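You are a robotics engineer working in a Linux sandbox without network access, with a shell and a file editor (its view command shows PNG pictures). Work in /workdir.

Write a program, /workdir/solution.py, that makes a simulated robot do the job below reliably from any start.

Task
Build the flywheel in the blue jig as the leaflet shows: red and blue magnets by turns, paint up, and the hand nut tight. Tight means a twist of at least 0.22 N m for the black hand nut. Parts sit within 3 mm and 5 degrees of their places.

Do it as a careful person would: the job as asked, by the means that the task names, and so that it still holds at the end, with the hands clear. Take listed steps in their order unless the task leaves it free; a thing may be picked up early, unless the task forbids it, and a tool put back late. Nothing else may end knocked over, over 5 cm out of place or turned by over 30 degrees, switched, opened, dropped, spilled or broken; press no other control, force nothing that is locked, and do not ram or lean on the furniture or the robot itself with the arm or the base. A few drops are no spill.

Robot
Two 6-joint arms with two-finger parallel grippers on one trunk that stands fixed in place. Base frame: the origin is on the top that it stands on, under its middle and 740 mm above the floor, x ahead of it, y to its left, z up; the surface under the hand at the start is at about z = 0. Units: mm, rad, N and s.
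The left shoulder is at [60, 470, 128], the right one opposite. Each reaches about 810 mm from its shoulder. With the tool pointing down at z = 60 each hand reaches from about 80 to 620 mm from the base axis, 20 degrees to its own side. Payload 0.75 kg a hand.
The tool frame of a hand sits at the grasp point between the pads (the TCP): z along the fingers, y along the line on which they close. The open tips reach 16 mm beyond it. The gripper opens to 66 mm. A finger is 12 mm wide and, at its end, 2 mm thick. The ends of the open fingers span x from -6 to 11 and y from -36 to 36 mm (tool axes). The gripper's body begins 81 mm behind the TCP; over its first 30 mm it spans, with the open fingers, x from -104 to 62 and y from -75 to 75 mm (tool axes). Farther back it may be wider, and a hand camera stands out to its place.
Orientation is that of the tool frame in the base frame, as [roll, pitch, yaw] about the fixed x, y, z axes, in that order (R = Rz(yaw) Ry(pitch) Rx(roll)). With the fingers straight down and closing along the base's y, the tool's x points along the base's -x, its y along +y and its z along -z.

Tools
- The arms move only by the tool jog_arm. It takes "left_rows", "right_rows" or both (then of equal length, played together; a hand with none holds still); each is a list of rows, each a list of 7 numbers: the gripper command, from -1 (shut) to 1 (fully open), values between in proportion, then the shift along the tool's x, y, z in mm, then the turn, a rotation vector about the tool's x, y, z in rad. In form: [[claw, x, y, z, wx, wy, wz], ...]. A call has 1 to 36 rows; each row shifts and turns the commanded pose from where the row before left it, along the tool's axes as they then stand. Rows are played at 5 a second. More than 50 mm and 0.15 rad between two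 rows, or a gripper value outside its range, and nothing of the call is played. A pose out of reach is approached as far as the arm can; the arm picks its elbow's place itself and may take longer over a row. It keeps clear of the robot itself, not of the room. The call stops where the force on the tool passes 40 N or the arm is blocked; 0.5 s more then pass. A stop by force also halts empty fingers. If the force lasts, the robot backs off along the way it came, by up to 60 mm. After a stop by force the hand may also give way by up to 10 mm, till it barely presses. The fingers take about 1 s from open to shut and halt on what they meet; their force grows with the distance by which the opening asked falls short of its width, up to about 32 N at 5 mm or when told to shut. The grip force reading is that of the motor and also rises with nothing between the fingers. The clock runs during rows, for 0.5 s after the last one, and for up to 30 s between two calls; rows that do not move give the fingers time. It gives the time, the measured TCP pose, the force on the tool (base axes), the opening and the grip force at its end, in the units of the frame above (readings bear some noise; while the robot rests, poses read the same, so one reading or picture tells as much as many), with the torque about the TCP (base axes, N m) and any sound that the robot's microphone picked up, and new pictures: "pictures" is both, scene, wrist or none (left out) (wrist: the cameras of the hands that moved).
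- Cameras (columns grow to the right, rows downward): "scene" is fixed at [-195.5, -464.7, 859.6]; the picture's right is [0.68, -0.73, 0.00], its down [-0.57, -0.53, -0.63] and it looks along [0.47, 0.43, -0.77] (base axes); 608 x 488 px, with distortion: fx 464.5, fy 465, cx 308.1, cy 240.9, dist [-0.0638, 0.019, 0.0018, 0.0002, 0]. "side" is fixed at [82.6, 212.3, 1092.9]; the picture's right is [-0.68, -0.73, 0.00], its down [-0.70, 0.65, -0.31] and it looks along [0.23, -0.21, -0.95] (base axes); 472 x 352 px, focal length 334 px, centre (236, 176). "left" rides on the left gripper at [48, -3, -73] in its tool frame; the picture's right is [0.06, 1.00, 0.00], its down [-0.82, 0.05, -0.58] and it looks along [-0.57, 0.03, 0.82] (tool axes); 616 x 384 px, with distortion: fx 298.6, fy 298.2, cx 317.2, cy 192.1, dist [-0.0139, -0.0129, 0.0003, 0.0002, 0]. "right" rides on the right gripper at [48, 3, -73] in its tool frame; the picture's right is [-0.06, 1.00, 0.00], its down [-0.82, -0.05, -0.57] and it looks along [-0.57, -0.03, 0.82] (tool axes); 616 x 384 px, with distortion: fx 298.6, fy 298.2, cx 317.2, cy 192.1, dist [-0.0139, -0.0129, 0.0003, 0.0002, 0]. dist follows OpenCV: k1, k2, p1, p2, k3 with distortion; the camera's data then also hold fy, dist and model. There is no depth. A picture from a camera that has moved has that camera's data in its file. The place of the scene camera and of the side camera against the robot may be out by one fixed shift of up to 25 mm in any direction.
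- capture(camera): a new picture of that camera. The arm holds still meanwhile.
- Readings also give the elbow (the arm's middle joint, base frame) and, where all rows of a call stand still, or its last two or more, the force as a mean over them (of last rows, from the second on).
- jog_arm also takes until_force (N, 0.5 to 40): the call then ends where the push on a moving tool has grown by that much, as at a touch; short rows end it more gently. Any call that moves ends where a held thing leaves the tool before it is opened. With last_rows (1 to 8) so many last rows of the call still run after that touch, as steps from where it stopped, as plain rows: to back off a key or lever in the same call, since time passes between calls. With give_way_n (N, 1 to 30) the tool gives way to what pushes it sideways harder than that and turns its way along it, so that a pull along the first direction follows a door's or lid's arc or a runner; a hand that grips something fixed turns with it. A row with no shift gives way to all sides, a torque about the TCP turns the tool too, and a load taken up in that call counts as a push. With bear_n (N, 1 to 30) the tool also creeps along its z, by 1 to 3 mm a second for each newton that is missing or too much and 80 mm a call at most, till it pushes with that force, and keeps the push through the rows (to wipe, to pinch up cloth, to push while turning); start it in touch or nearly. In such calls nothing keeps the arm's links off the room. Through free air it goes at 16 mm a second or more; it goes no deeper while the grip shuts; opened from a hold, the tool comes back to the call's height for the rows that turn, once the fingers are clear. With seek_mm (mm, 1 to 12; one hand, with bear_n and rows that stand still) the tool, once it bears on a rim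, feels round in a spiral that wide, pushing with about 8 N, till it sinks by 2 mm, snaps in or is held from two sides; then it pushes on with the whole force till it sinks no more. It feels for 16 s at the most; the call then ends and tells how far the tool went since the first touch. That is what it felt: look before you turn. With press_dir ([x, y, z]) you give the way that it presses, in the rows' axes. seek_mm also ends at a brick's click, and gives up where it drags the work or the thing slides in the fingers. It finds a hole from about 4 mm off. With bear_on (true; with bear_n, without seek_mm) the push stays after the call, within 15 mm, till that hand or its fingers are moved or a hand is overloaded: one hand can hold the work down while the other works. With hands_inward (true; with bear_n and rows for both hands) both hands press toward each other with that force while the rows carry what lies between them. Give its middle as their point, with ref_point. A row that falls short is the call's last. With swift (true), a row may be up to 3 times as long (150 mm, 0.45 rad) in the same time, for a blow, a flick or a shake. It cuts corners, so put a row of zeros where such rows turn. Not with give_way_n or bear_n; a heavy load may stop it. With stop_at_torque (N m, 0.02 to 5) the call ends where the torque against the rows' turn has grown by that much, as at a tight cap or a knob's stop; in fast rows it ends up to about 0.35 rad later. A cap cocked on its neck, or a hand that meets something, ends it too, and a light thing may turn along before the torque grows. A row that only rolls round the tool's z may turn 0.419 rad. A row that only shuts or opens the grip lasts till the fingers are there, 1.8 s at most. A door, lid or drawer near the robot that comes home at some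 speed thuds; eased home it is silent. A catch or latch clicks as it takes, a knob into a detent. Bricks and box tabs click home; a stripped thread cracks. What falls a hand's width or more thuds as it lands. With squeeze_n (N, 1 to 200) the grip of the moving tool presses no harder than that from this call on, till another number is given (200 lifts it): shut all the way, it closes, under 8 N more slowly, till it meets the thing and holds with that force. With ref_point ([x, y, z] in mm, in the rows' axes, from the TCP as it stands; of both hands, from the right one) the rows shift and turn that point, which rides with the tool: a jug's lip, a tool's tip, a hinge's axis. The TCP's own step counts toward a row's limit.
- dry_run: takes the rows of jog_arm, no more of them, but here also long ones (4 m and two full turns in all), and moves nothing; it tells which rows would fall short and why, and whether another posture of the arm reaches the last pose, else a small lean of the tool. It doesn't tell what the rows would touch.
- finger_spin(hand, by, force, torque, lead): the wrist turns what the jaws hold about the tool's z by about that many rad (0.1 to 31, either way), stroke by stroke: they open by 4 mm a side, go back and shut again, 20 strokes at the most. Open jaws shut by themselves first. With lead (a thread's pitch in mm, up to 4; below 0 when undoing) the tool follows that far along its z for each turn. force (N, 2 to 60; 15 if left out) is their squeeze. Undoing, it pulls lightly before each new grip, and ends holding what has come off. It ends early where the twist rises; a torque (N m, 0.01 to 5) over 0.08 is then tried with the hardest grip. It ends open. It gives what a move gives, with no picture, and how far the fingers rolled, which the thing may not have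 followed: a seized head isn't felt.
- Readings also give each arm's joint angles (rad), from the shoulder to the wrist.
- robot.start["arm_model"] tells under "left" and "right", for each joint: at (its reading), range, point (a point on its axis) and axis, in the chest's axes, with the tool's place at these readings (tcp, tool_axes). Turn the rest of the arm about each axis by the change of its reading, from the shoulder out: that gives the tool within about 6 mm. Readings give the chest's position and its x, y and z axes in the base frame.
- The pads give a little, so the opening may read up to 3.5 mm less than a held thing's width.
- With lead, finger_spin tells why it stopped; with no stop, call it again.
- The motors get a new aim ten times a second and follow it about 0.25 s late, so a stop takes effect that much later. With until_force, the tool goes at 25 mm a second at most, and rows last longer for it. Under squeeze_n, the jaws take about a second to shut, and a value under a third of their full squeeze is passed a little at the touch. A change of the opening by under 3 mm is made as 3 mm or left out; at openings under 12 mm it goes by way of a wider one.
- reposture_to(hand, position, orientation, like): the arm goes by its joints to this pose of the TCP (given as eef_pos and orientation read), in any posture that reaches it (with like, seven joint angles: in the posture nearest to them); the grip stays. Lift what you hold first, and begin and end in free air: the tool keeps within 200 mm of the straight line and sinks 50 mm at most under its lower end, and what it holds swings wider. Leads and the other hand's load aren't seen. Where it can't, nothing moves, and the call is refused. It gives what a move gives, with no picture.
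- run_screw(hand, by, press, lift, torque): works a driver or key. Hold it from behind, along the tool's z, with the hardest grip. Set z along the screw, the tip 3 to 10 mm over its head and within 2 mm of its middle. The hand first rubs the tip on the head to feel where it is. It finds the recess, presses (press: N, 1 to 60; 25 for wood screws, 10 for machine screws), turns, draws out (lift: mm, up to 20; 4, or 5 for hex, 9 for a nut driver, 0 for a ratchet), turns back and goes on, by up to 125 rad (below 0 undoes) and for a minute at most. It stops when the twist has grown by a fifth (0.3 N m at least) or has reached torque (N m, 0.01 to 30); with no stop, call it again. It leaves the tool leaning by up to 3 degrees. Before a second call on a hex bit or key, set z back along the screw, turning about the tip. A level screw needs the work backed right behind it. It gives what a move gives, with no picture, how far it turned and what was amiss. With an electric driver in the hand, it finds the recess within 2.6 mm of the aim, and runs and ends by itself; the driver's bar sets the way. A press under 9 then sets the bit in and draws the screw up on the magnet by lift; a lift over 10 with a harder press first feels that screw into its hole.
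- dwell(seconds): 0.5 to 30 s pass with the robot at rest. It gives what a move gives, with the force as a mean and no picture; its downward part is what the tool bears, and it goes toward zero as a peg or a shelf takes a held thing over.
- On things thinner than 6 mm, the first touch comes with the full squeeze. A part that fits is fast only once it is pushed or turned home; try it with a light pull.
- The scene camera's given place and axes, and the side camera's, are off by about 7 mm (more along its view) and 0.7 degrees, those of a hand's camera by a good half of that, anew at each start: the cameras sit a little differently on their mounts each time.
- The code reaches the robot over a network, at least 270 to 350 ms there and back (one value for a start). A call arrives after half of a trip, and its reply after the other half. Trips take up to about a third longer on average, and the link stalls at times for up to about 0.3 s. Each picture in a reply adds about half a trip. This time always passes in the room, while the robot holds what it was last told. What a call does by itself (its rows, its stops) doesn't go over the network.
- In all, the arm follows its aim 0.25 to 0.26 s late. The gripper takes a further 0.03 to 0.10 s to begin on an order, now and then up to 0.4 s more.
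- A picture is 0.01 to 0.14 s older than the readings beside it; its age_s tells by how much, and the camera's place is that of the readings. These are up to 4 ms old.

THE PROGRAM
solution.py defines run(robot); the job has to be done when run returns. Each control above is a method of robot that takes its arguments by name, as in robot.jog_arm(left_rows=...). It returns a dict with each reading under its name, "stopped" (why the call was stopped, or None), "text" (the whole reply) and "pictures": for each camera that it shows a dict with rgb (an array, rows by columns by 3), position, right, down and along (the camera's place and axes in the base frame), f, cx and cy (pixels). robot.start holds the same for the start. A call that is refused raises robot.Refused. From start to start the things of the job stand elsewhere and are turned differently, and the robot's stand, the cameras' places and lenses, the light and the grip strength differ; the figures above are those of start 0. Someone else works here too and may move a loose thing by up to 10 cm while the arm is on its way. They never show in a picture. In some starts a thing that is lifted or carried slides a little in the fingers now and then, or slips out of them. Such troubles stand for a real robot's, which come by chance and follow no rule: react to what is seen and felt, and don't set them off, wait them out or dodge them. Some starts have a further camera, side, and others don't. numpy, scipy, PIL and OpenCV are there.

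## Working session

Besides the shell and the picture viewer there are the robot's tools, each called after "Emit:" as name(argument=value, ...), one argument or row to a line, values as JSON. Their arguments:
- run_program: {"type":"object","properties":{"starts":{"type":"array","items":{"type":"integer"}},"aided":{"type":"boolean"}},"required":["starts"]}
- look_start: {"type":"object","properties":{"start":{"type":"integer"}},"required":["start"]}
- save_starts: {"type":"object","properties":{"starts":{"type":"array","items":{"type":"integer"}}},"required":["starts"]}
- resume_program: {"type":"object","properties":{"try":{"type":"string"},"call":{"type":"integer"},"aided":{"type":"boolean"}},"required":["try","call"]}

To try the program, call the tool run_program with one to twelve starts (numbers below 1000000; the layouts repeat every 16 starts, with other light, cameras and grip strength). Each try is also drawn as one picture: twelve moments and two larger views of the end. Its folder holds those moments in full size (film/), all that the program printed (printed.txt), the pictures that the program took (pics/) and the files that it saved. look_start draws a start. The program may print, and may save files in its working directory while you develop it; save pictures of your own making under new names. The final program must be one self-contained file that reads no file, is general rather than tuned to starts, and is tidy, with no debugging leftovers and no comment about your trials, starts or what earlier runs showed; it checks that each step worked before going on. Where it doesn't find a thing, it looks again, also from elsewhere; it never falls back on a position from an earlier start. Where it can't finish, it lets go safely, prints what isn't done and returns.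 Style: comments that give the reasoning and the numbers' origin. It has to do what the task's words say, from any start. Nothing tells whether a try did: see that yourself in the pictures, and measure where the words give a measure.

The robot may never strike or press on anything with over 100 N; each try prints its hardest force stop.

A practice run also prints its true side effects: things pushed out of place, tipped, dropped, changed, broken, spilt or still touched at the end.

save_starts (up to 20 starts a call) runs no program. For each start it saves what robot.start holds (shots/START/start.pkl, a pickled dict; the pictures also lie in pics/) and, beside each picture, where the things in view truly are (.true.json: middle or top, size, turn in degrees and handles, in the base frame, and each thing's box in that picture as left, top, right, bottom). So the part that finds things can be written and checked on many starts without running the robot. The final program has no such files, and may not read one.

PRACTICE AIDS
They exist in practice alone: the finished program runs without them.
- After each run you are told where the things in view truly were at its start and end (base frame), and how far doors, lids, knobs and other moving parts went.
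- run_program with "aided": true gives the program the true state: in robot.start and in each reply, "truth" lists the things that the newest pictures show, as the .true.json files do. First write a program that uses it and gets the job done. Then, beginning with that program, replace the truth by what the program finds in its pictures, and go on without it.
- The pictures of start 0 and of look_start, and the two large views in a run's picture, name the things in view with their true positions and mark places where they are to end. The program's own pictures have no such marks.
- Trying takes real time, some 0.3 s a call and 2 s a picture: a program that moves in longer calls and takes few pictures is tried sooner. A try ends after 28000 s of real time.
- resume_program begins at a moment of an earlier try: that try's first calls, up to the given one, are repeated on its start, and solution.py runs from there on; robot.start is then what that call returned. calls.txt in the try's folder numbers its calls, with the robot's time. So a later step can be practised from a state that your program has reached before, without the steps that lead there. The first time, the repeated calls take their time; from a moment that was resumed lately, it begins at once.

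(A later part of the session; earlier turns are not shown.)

View /tmp/s224.png

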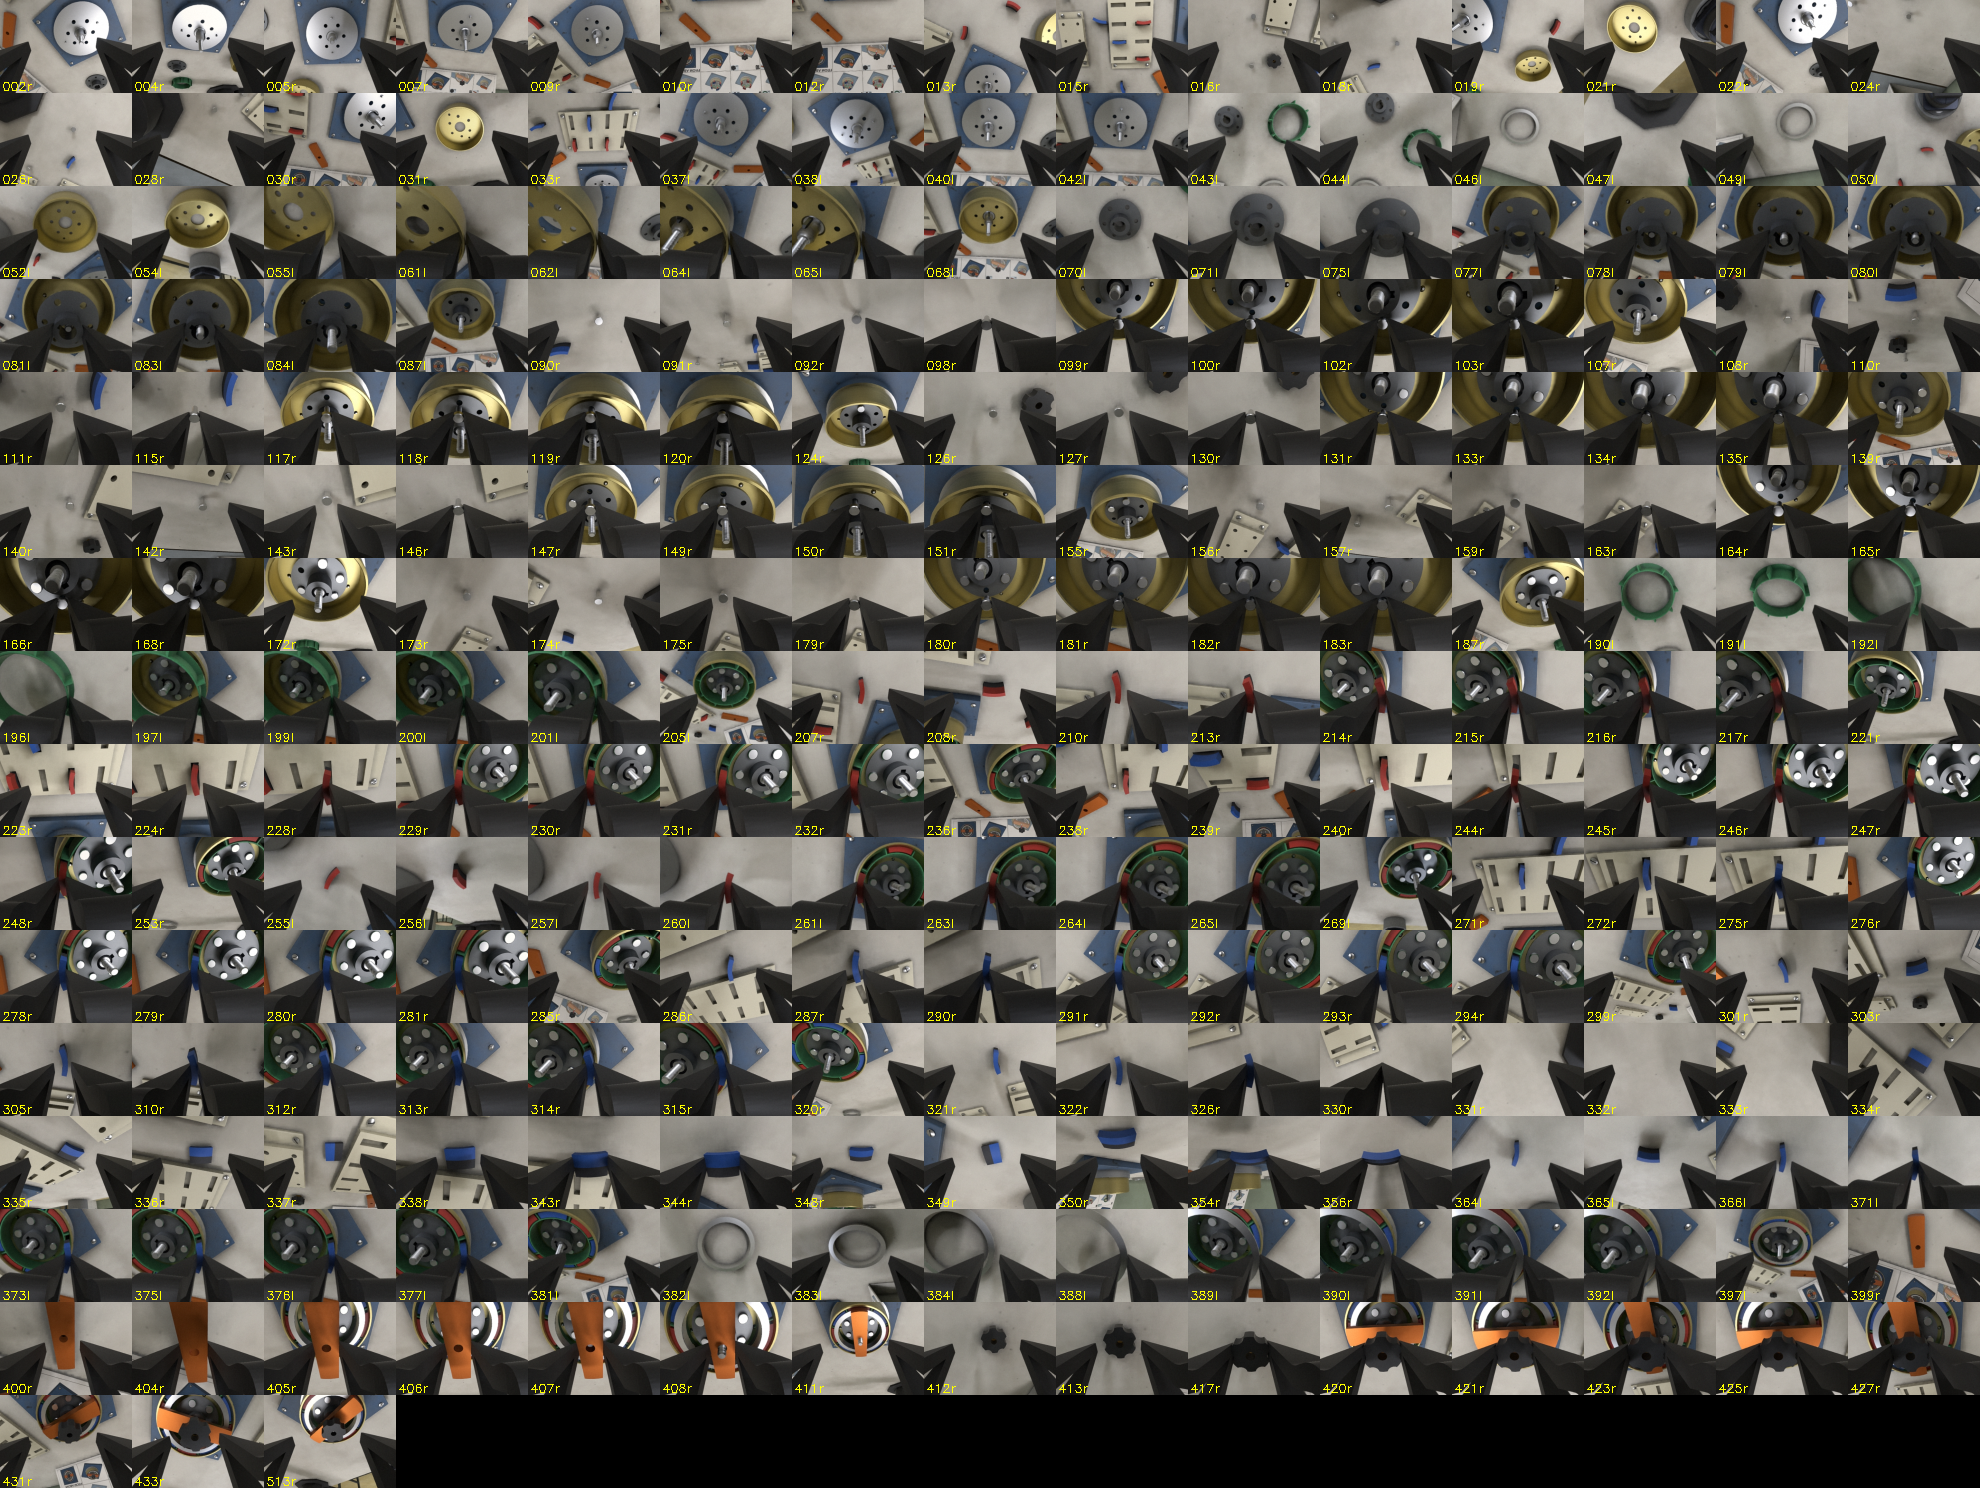

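View /tmp/s225.png

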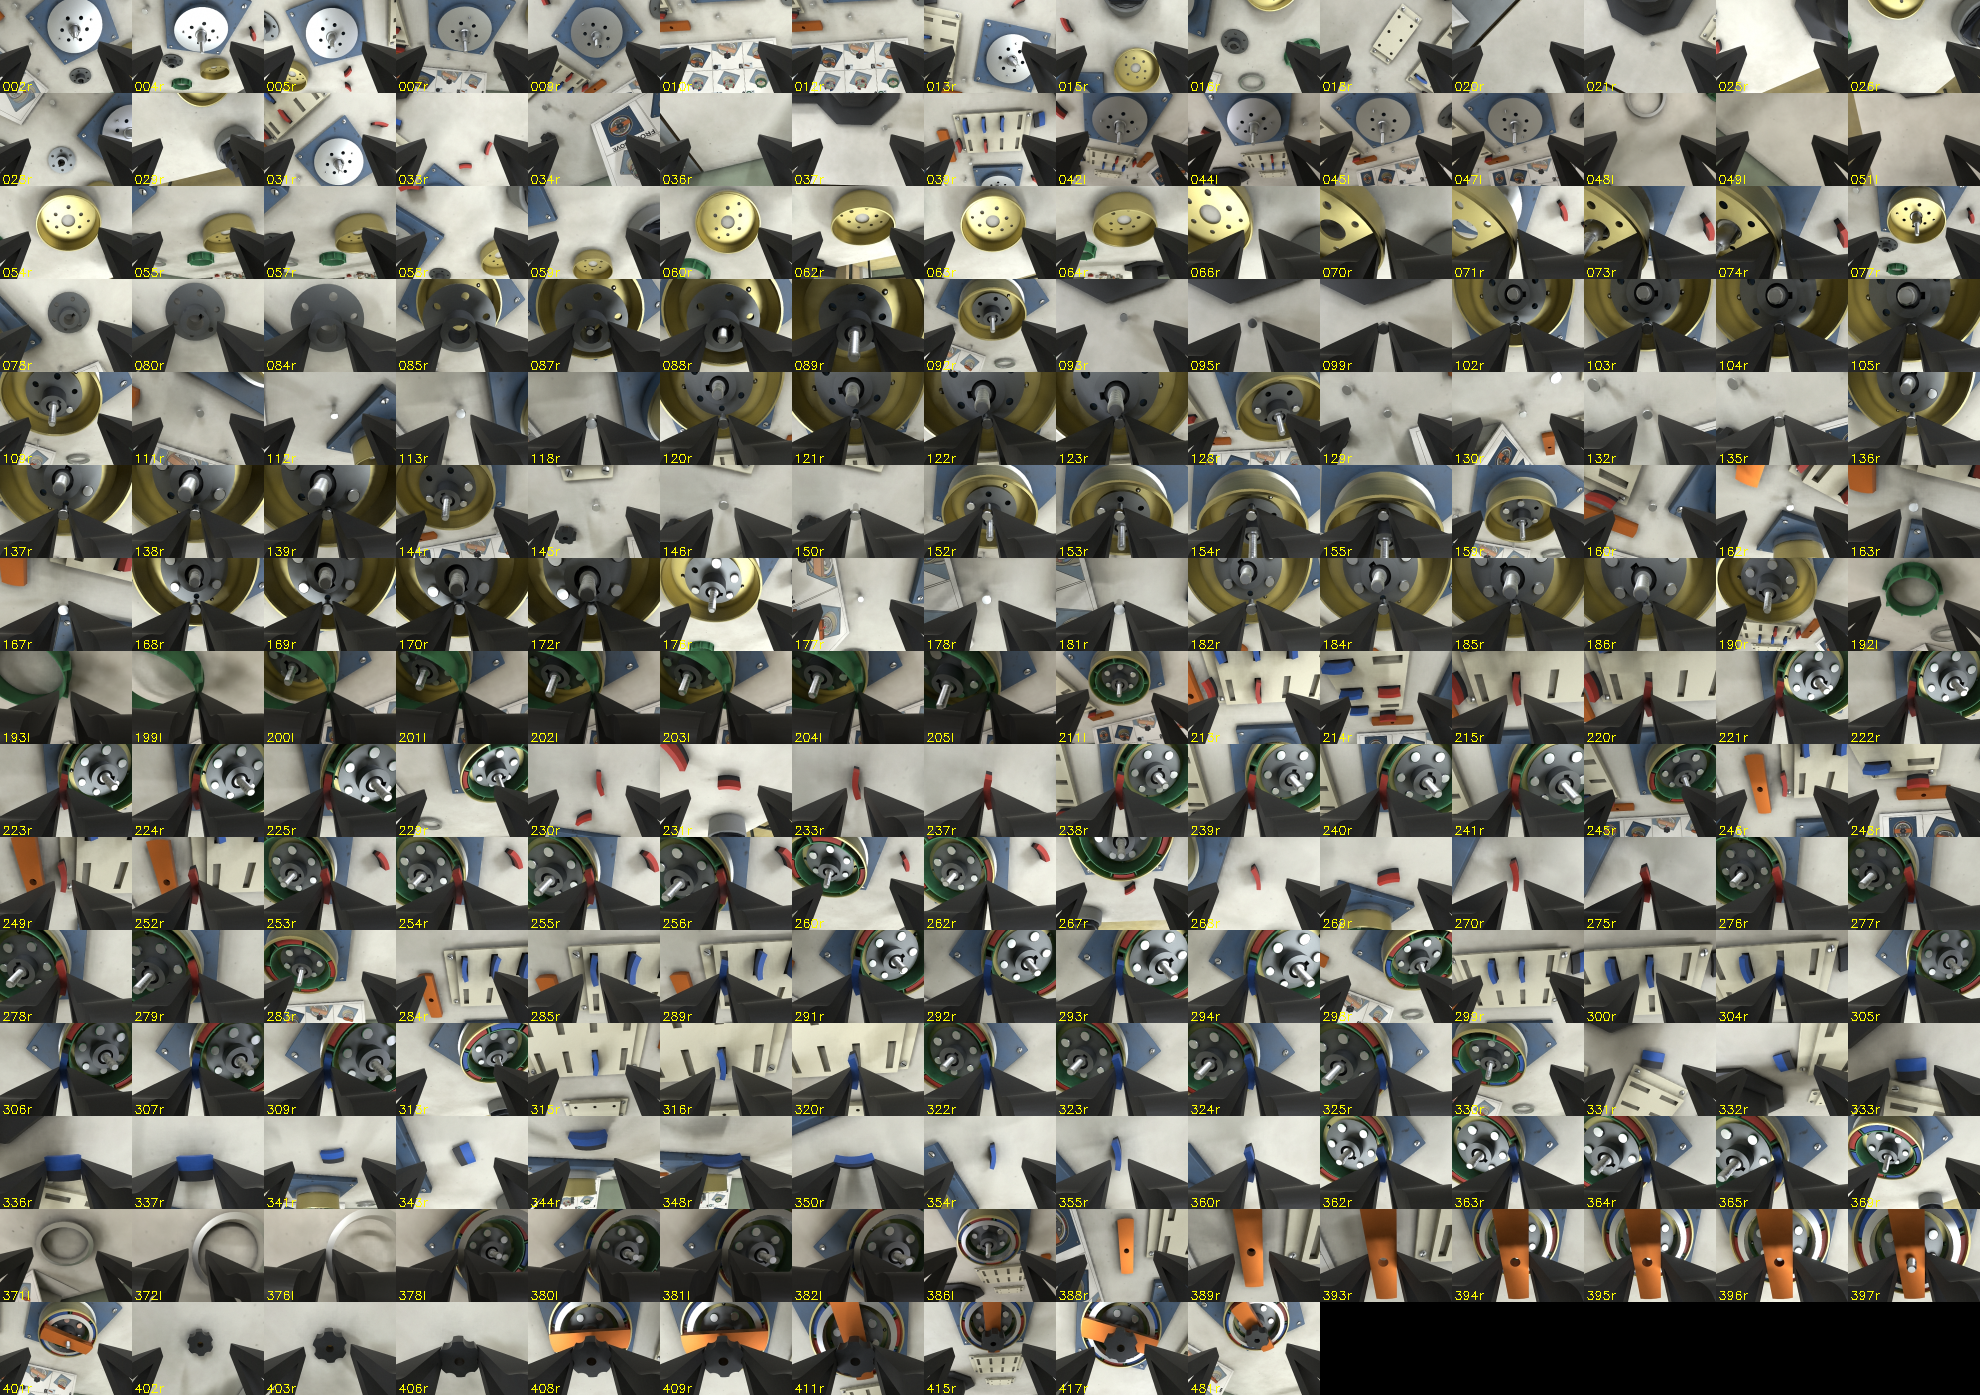

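View /tmp/s226.png

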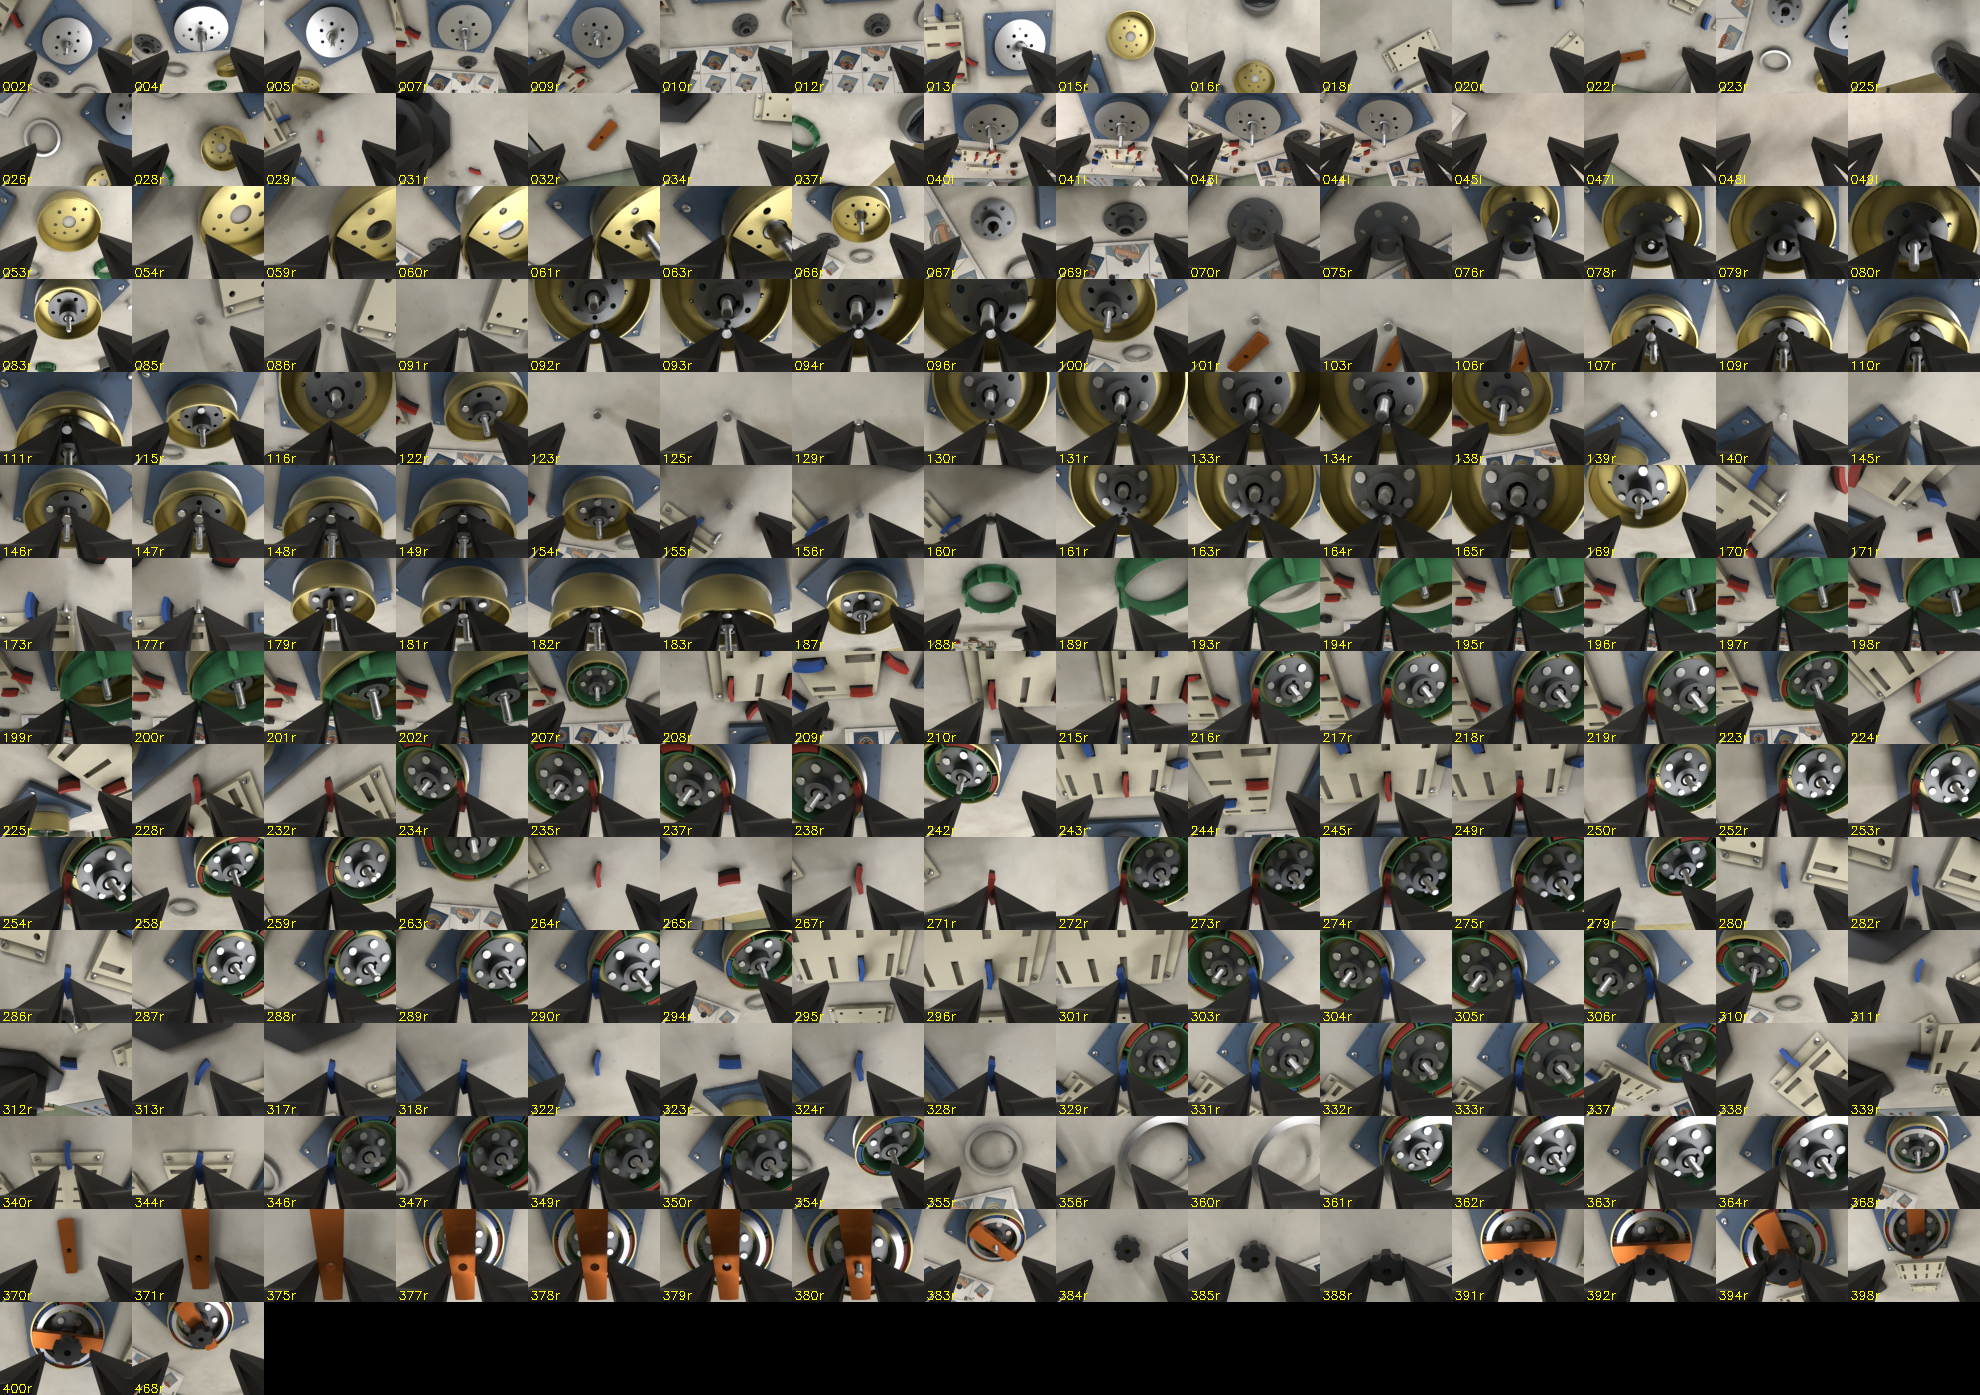

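View /tmp/s228.png

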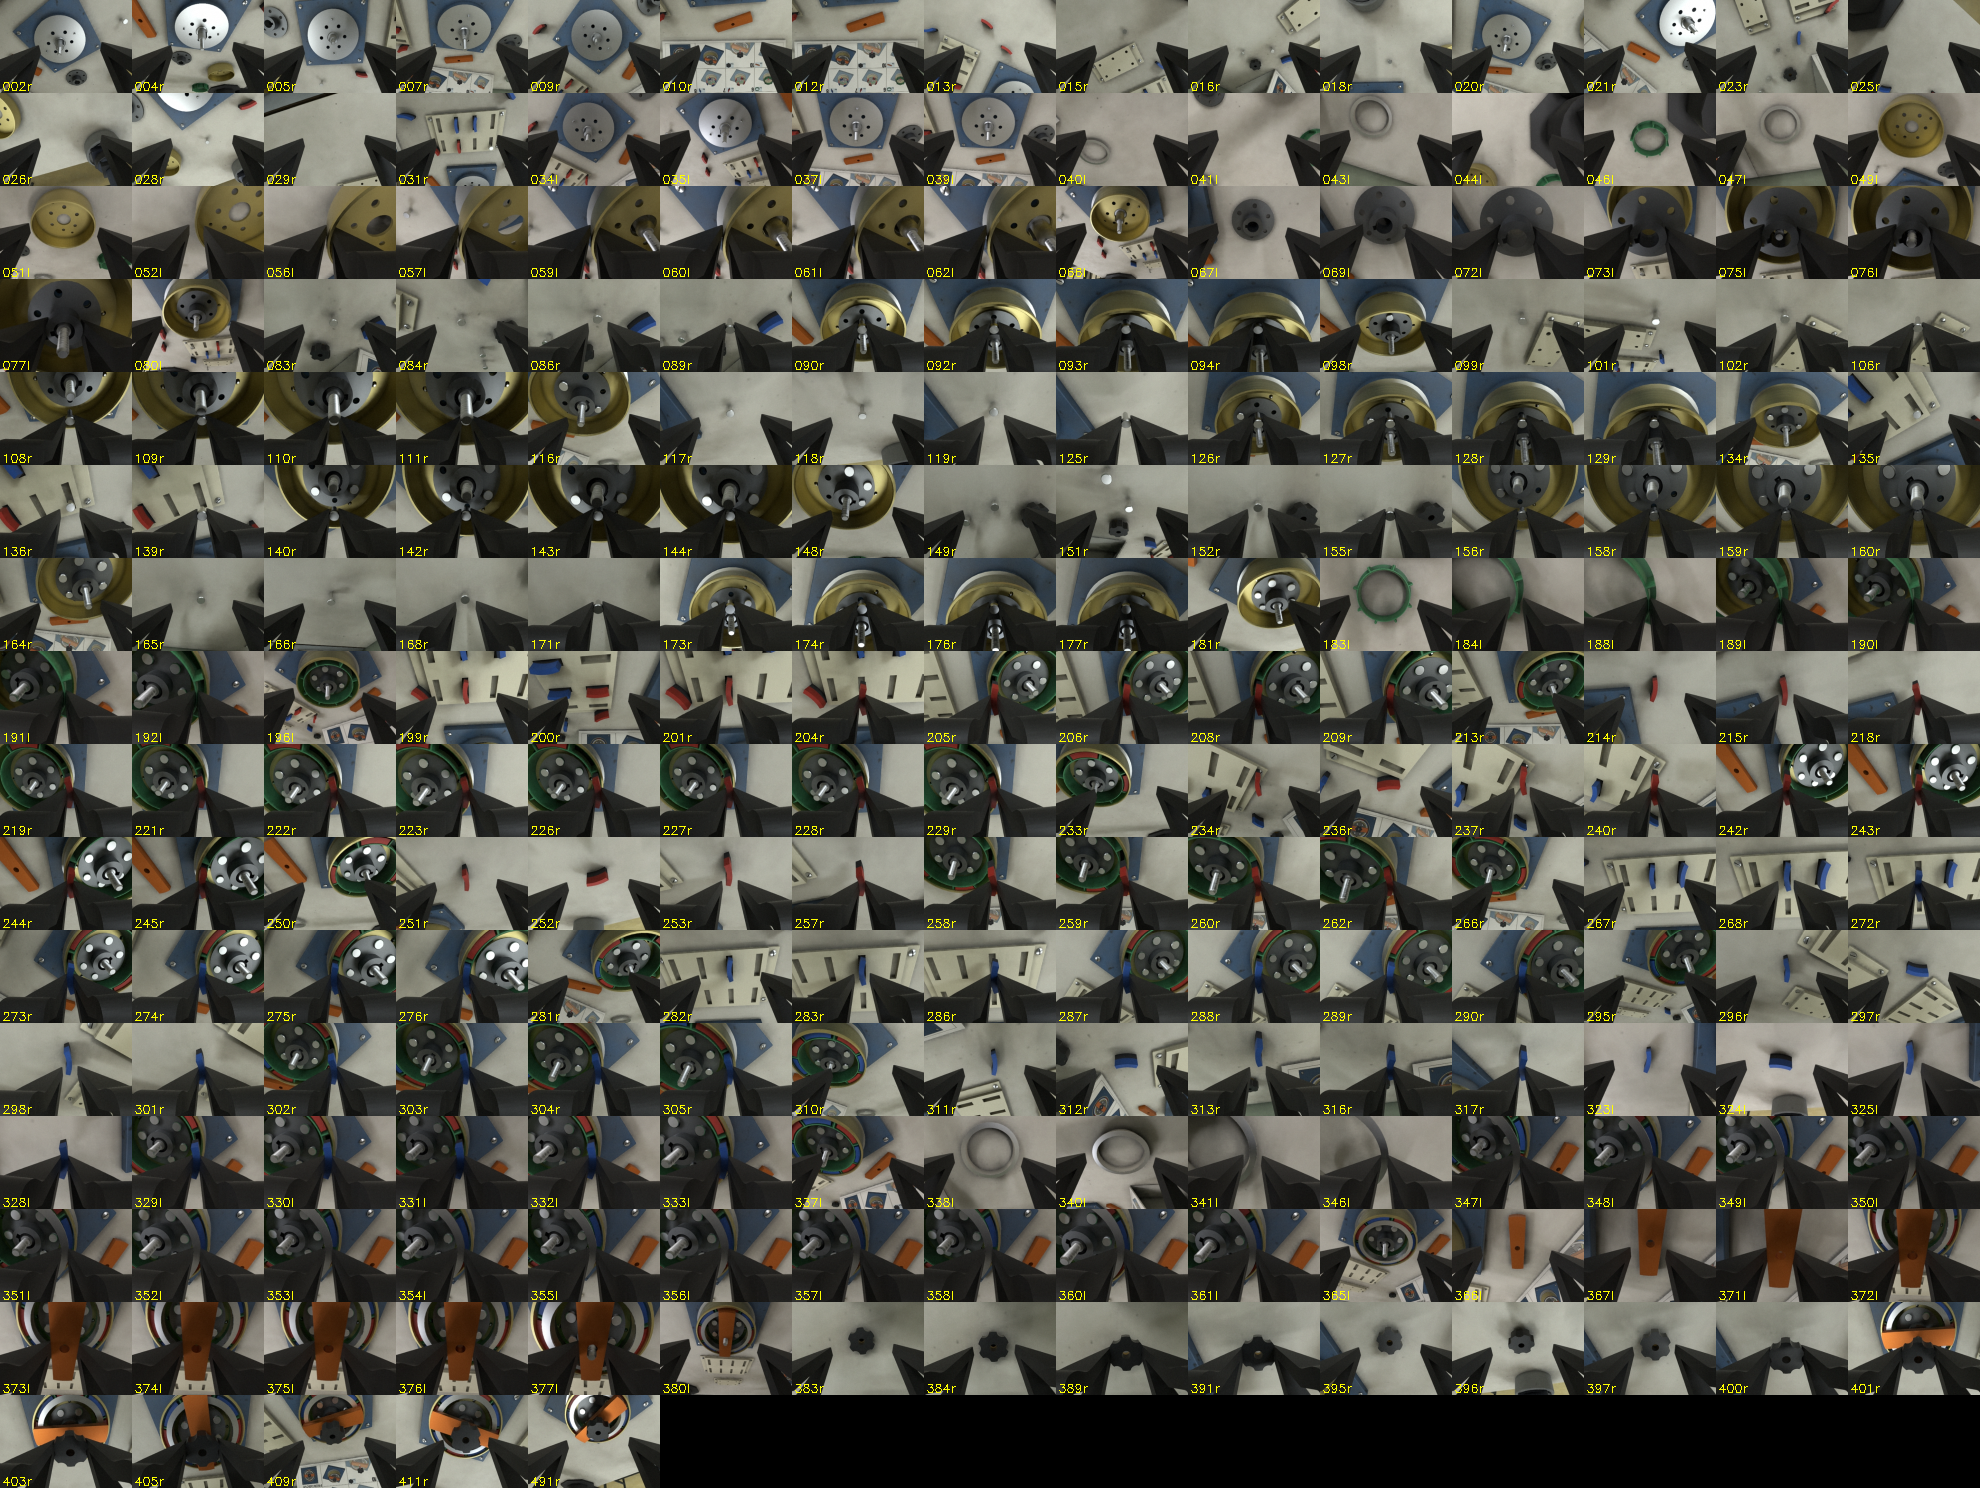

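View /tmp/s229.png

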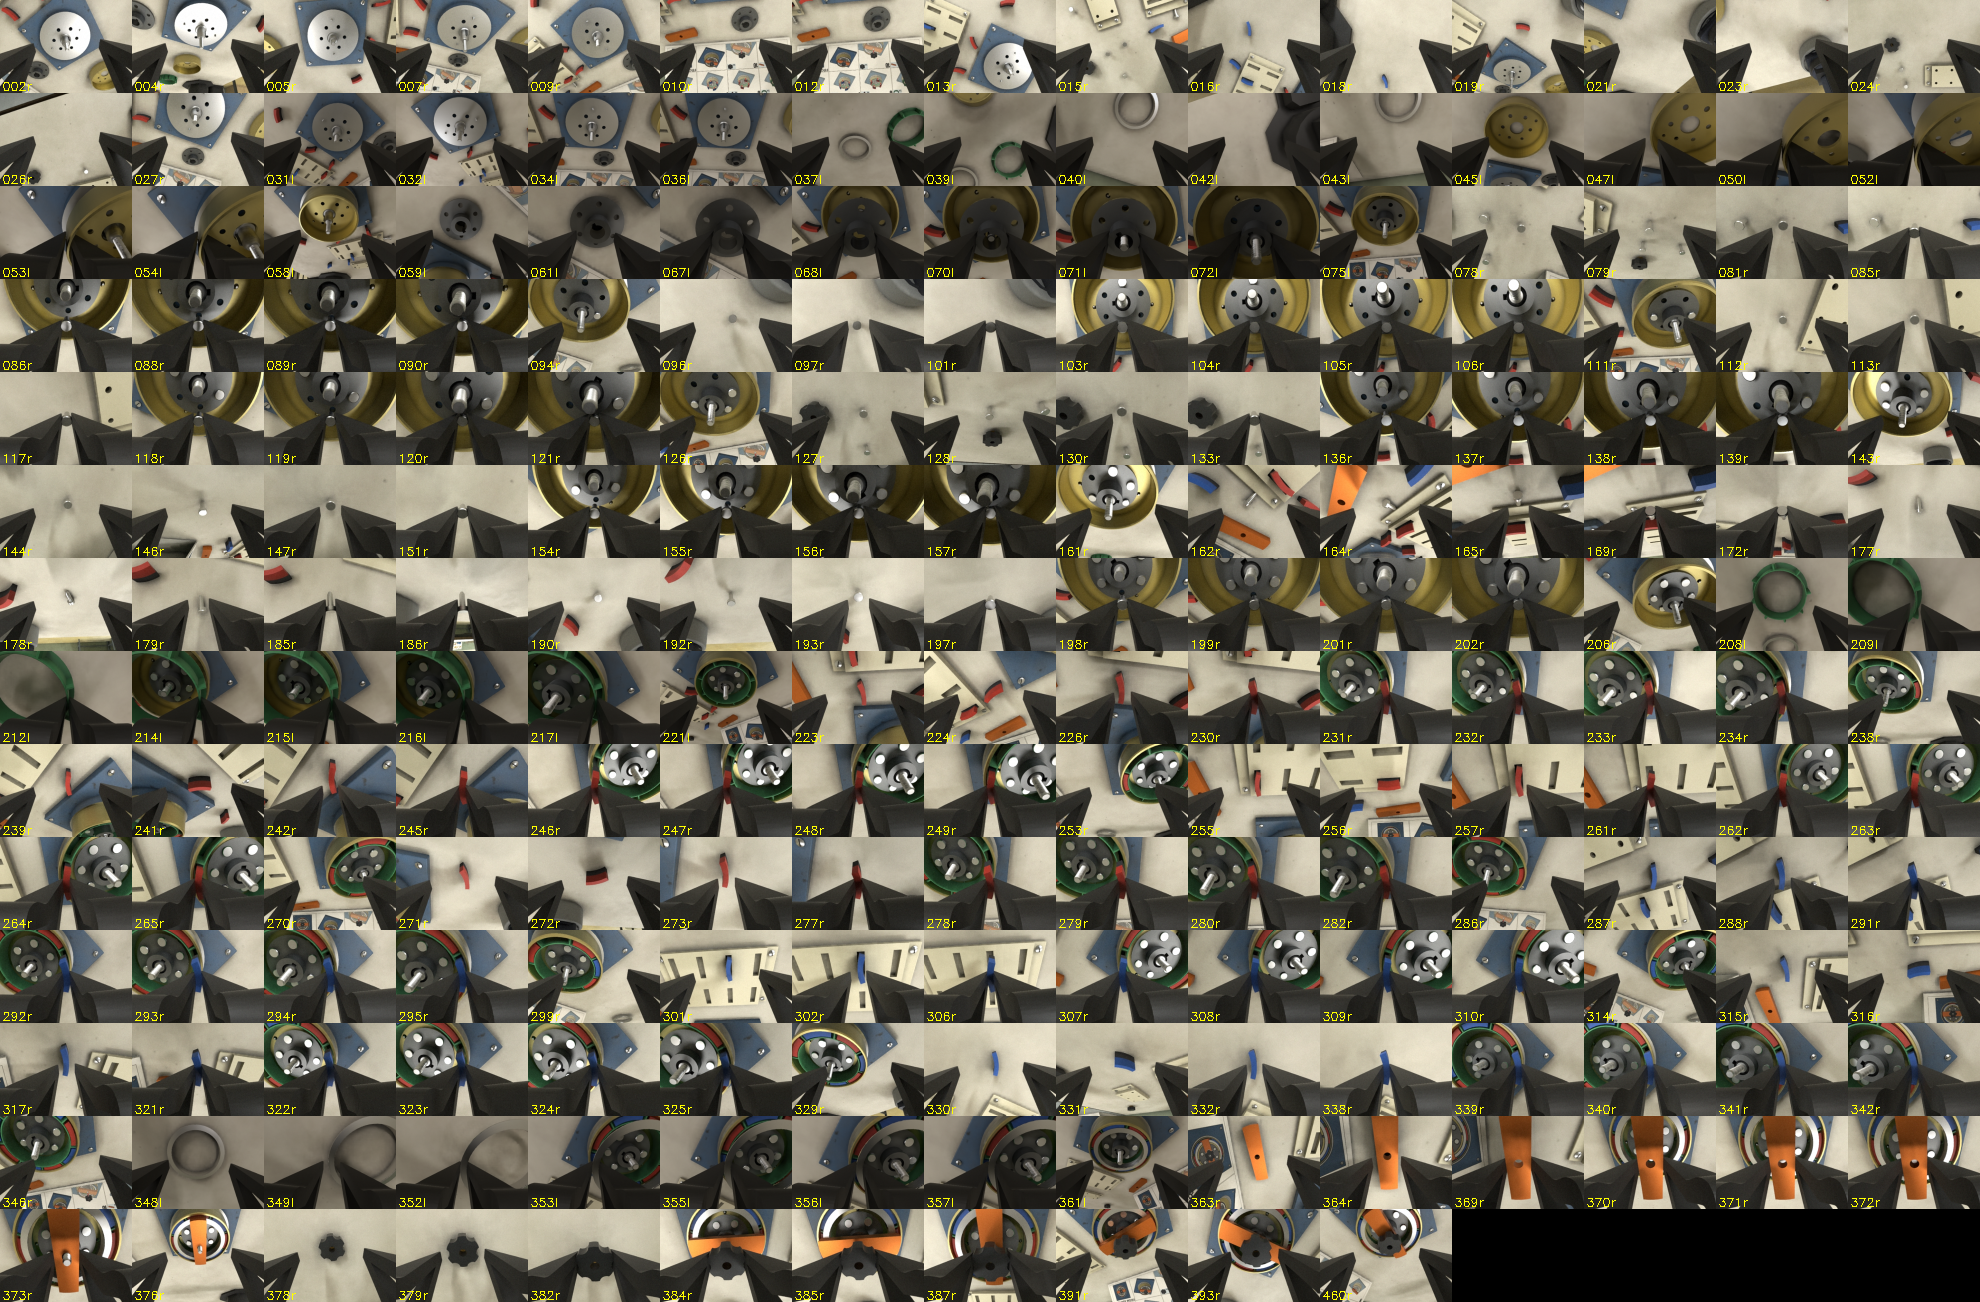

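View /tmp/s230.png

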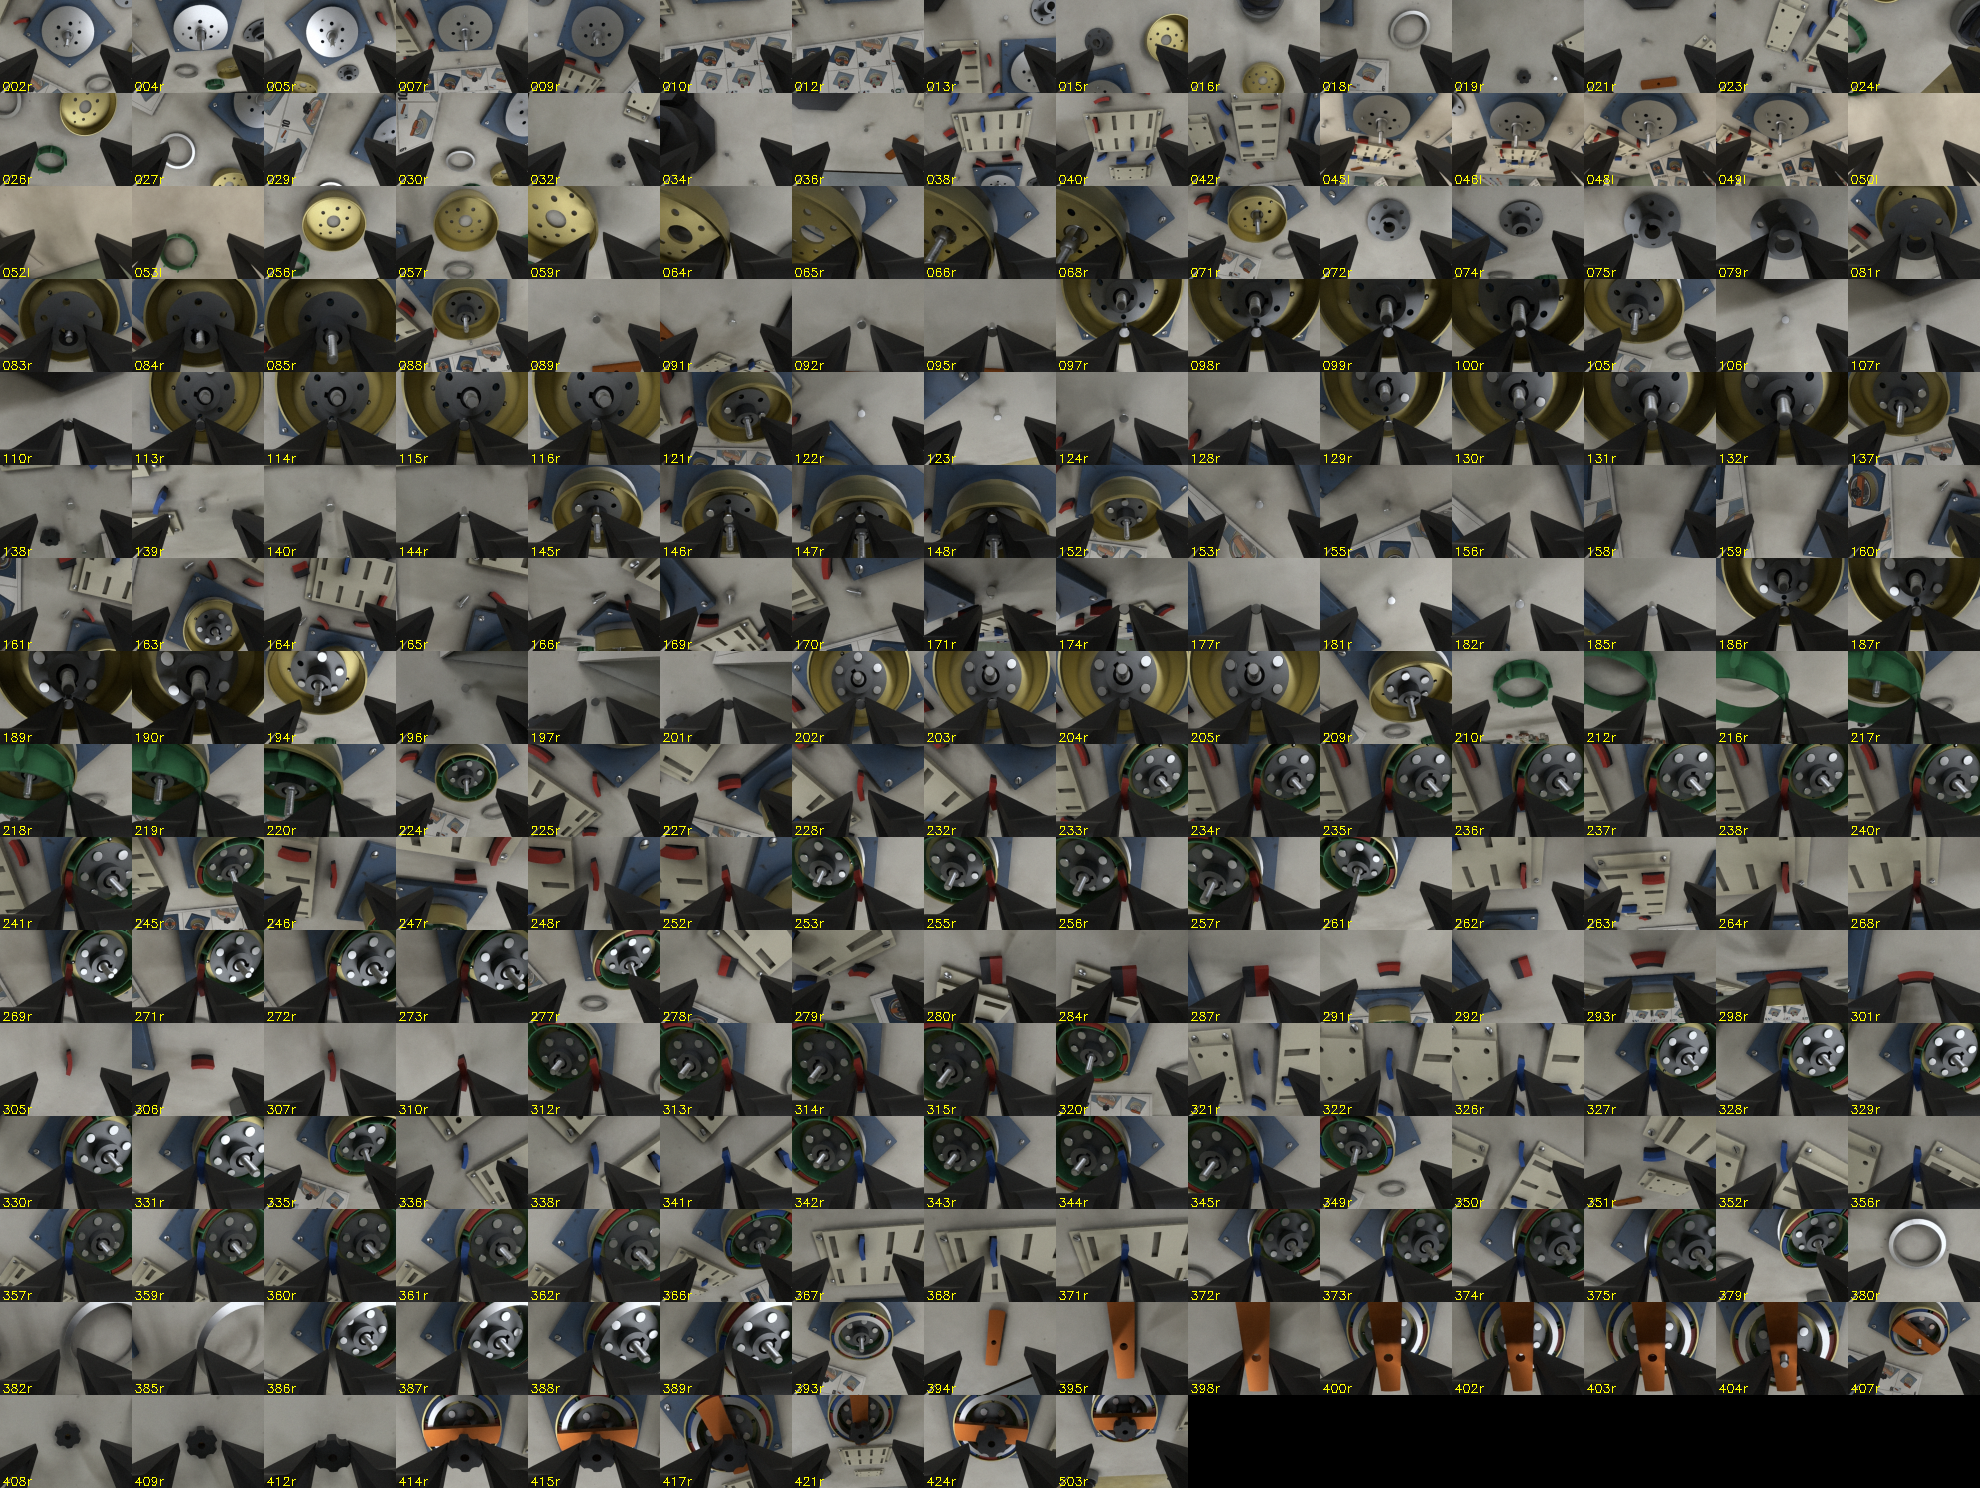

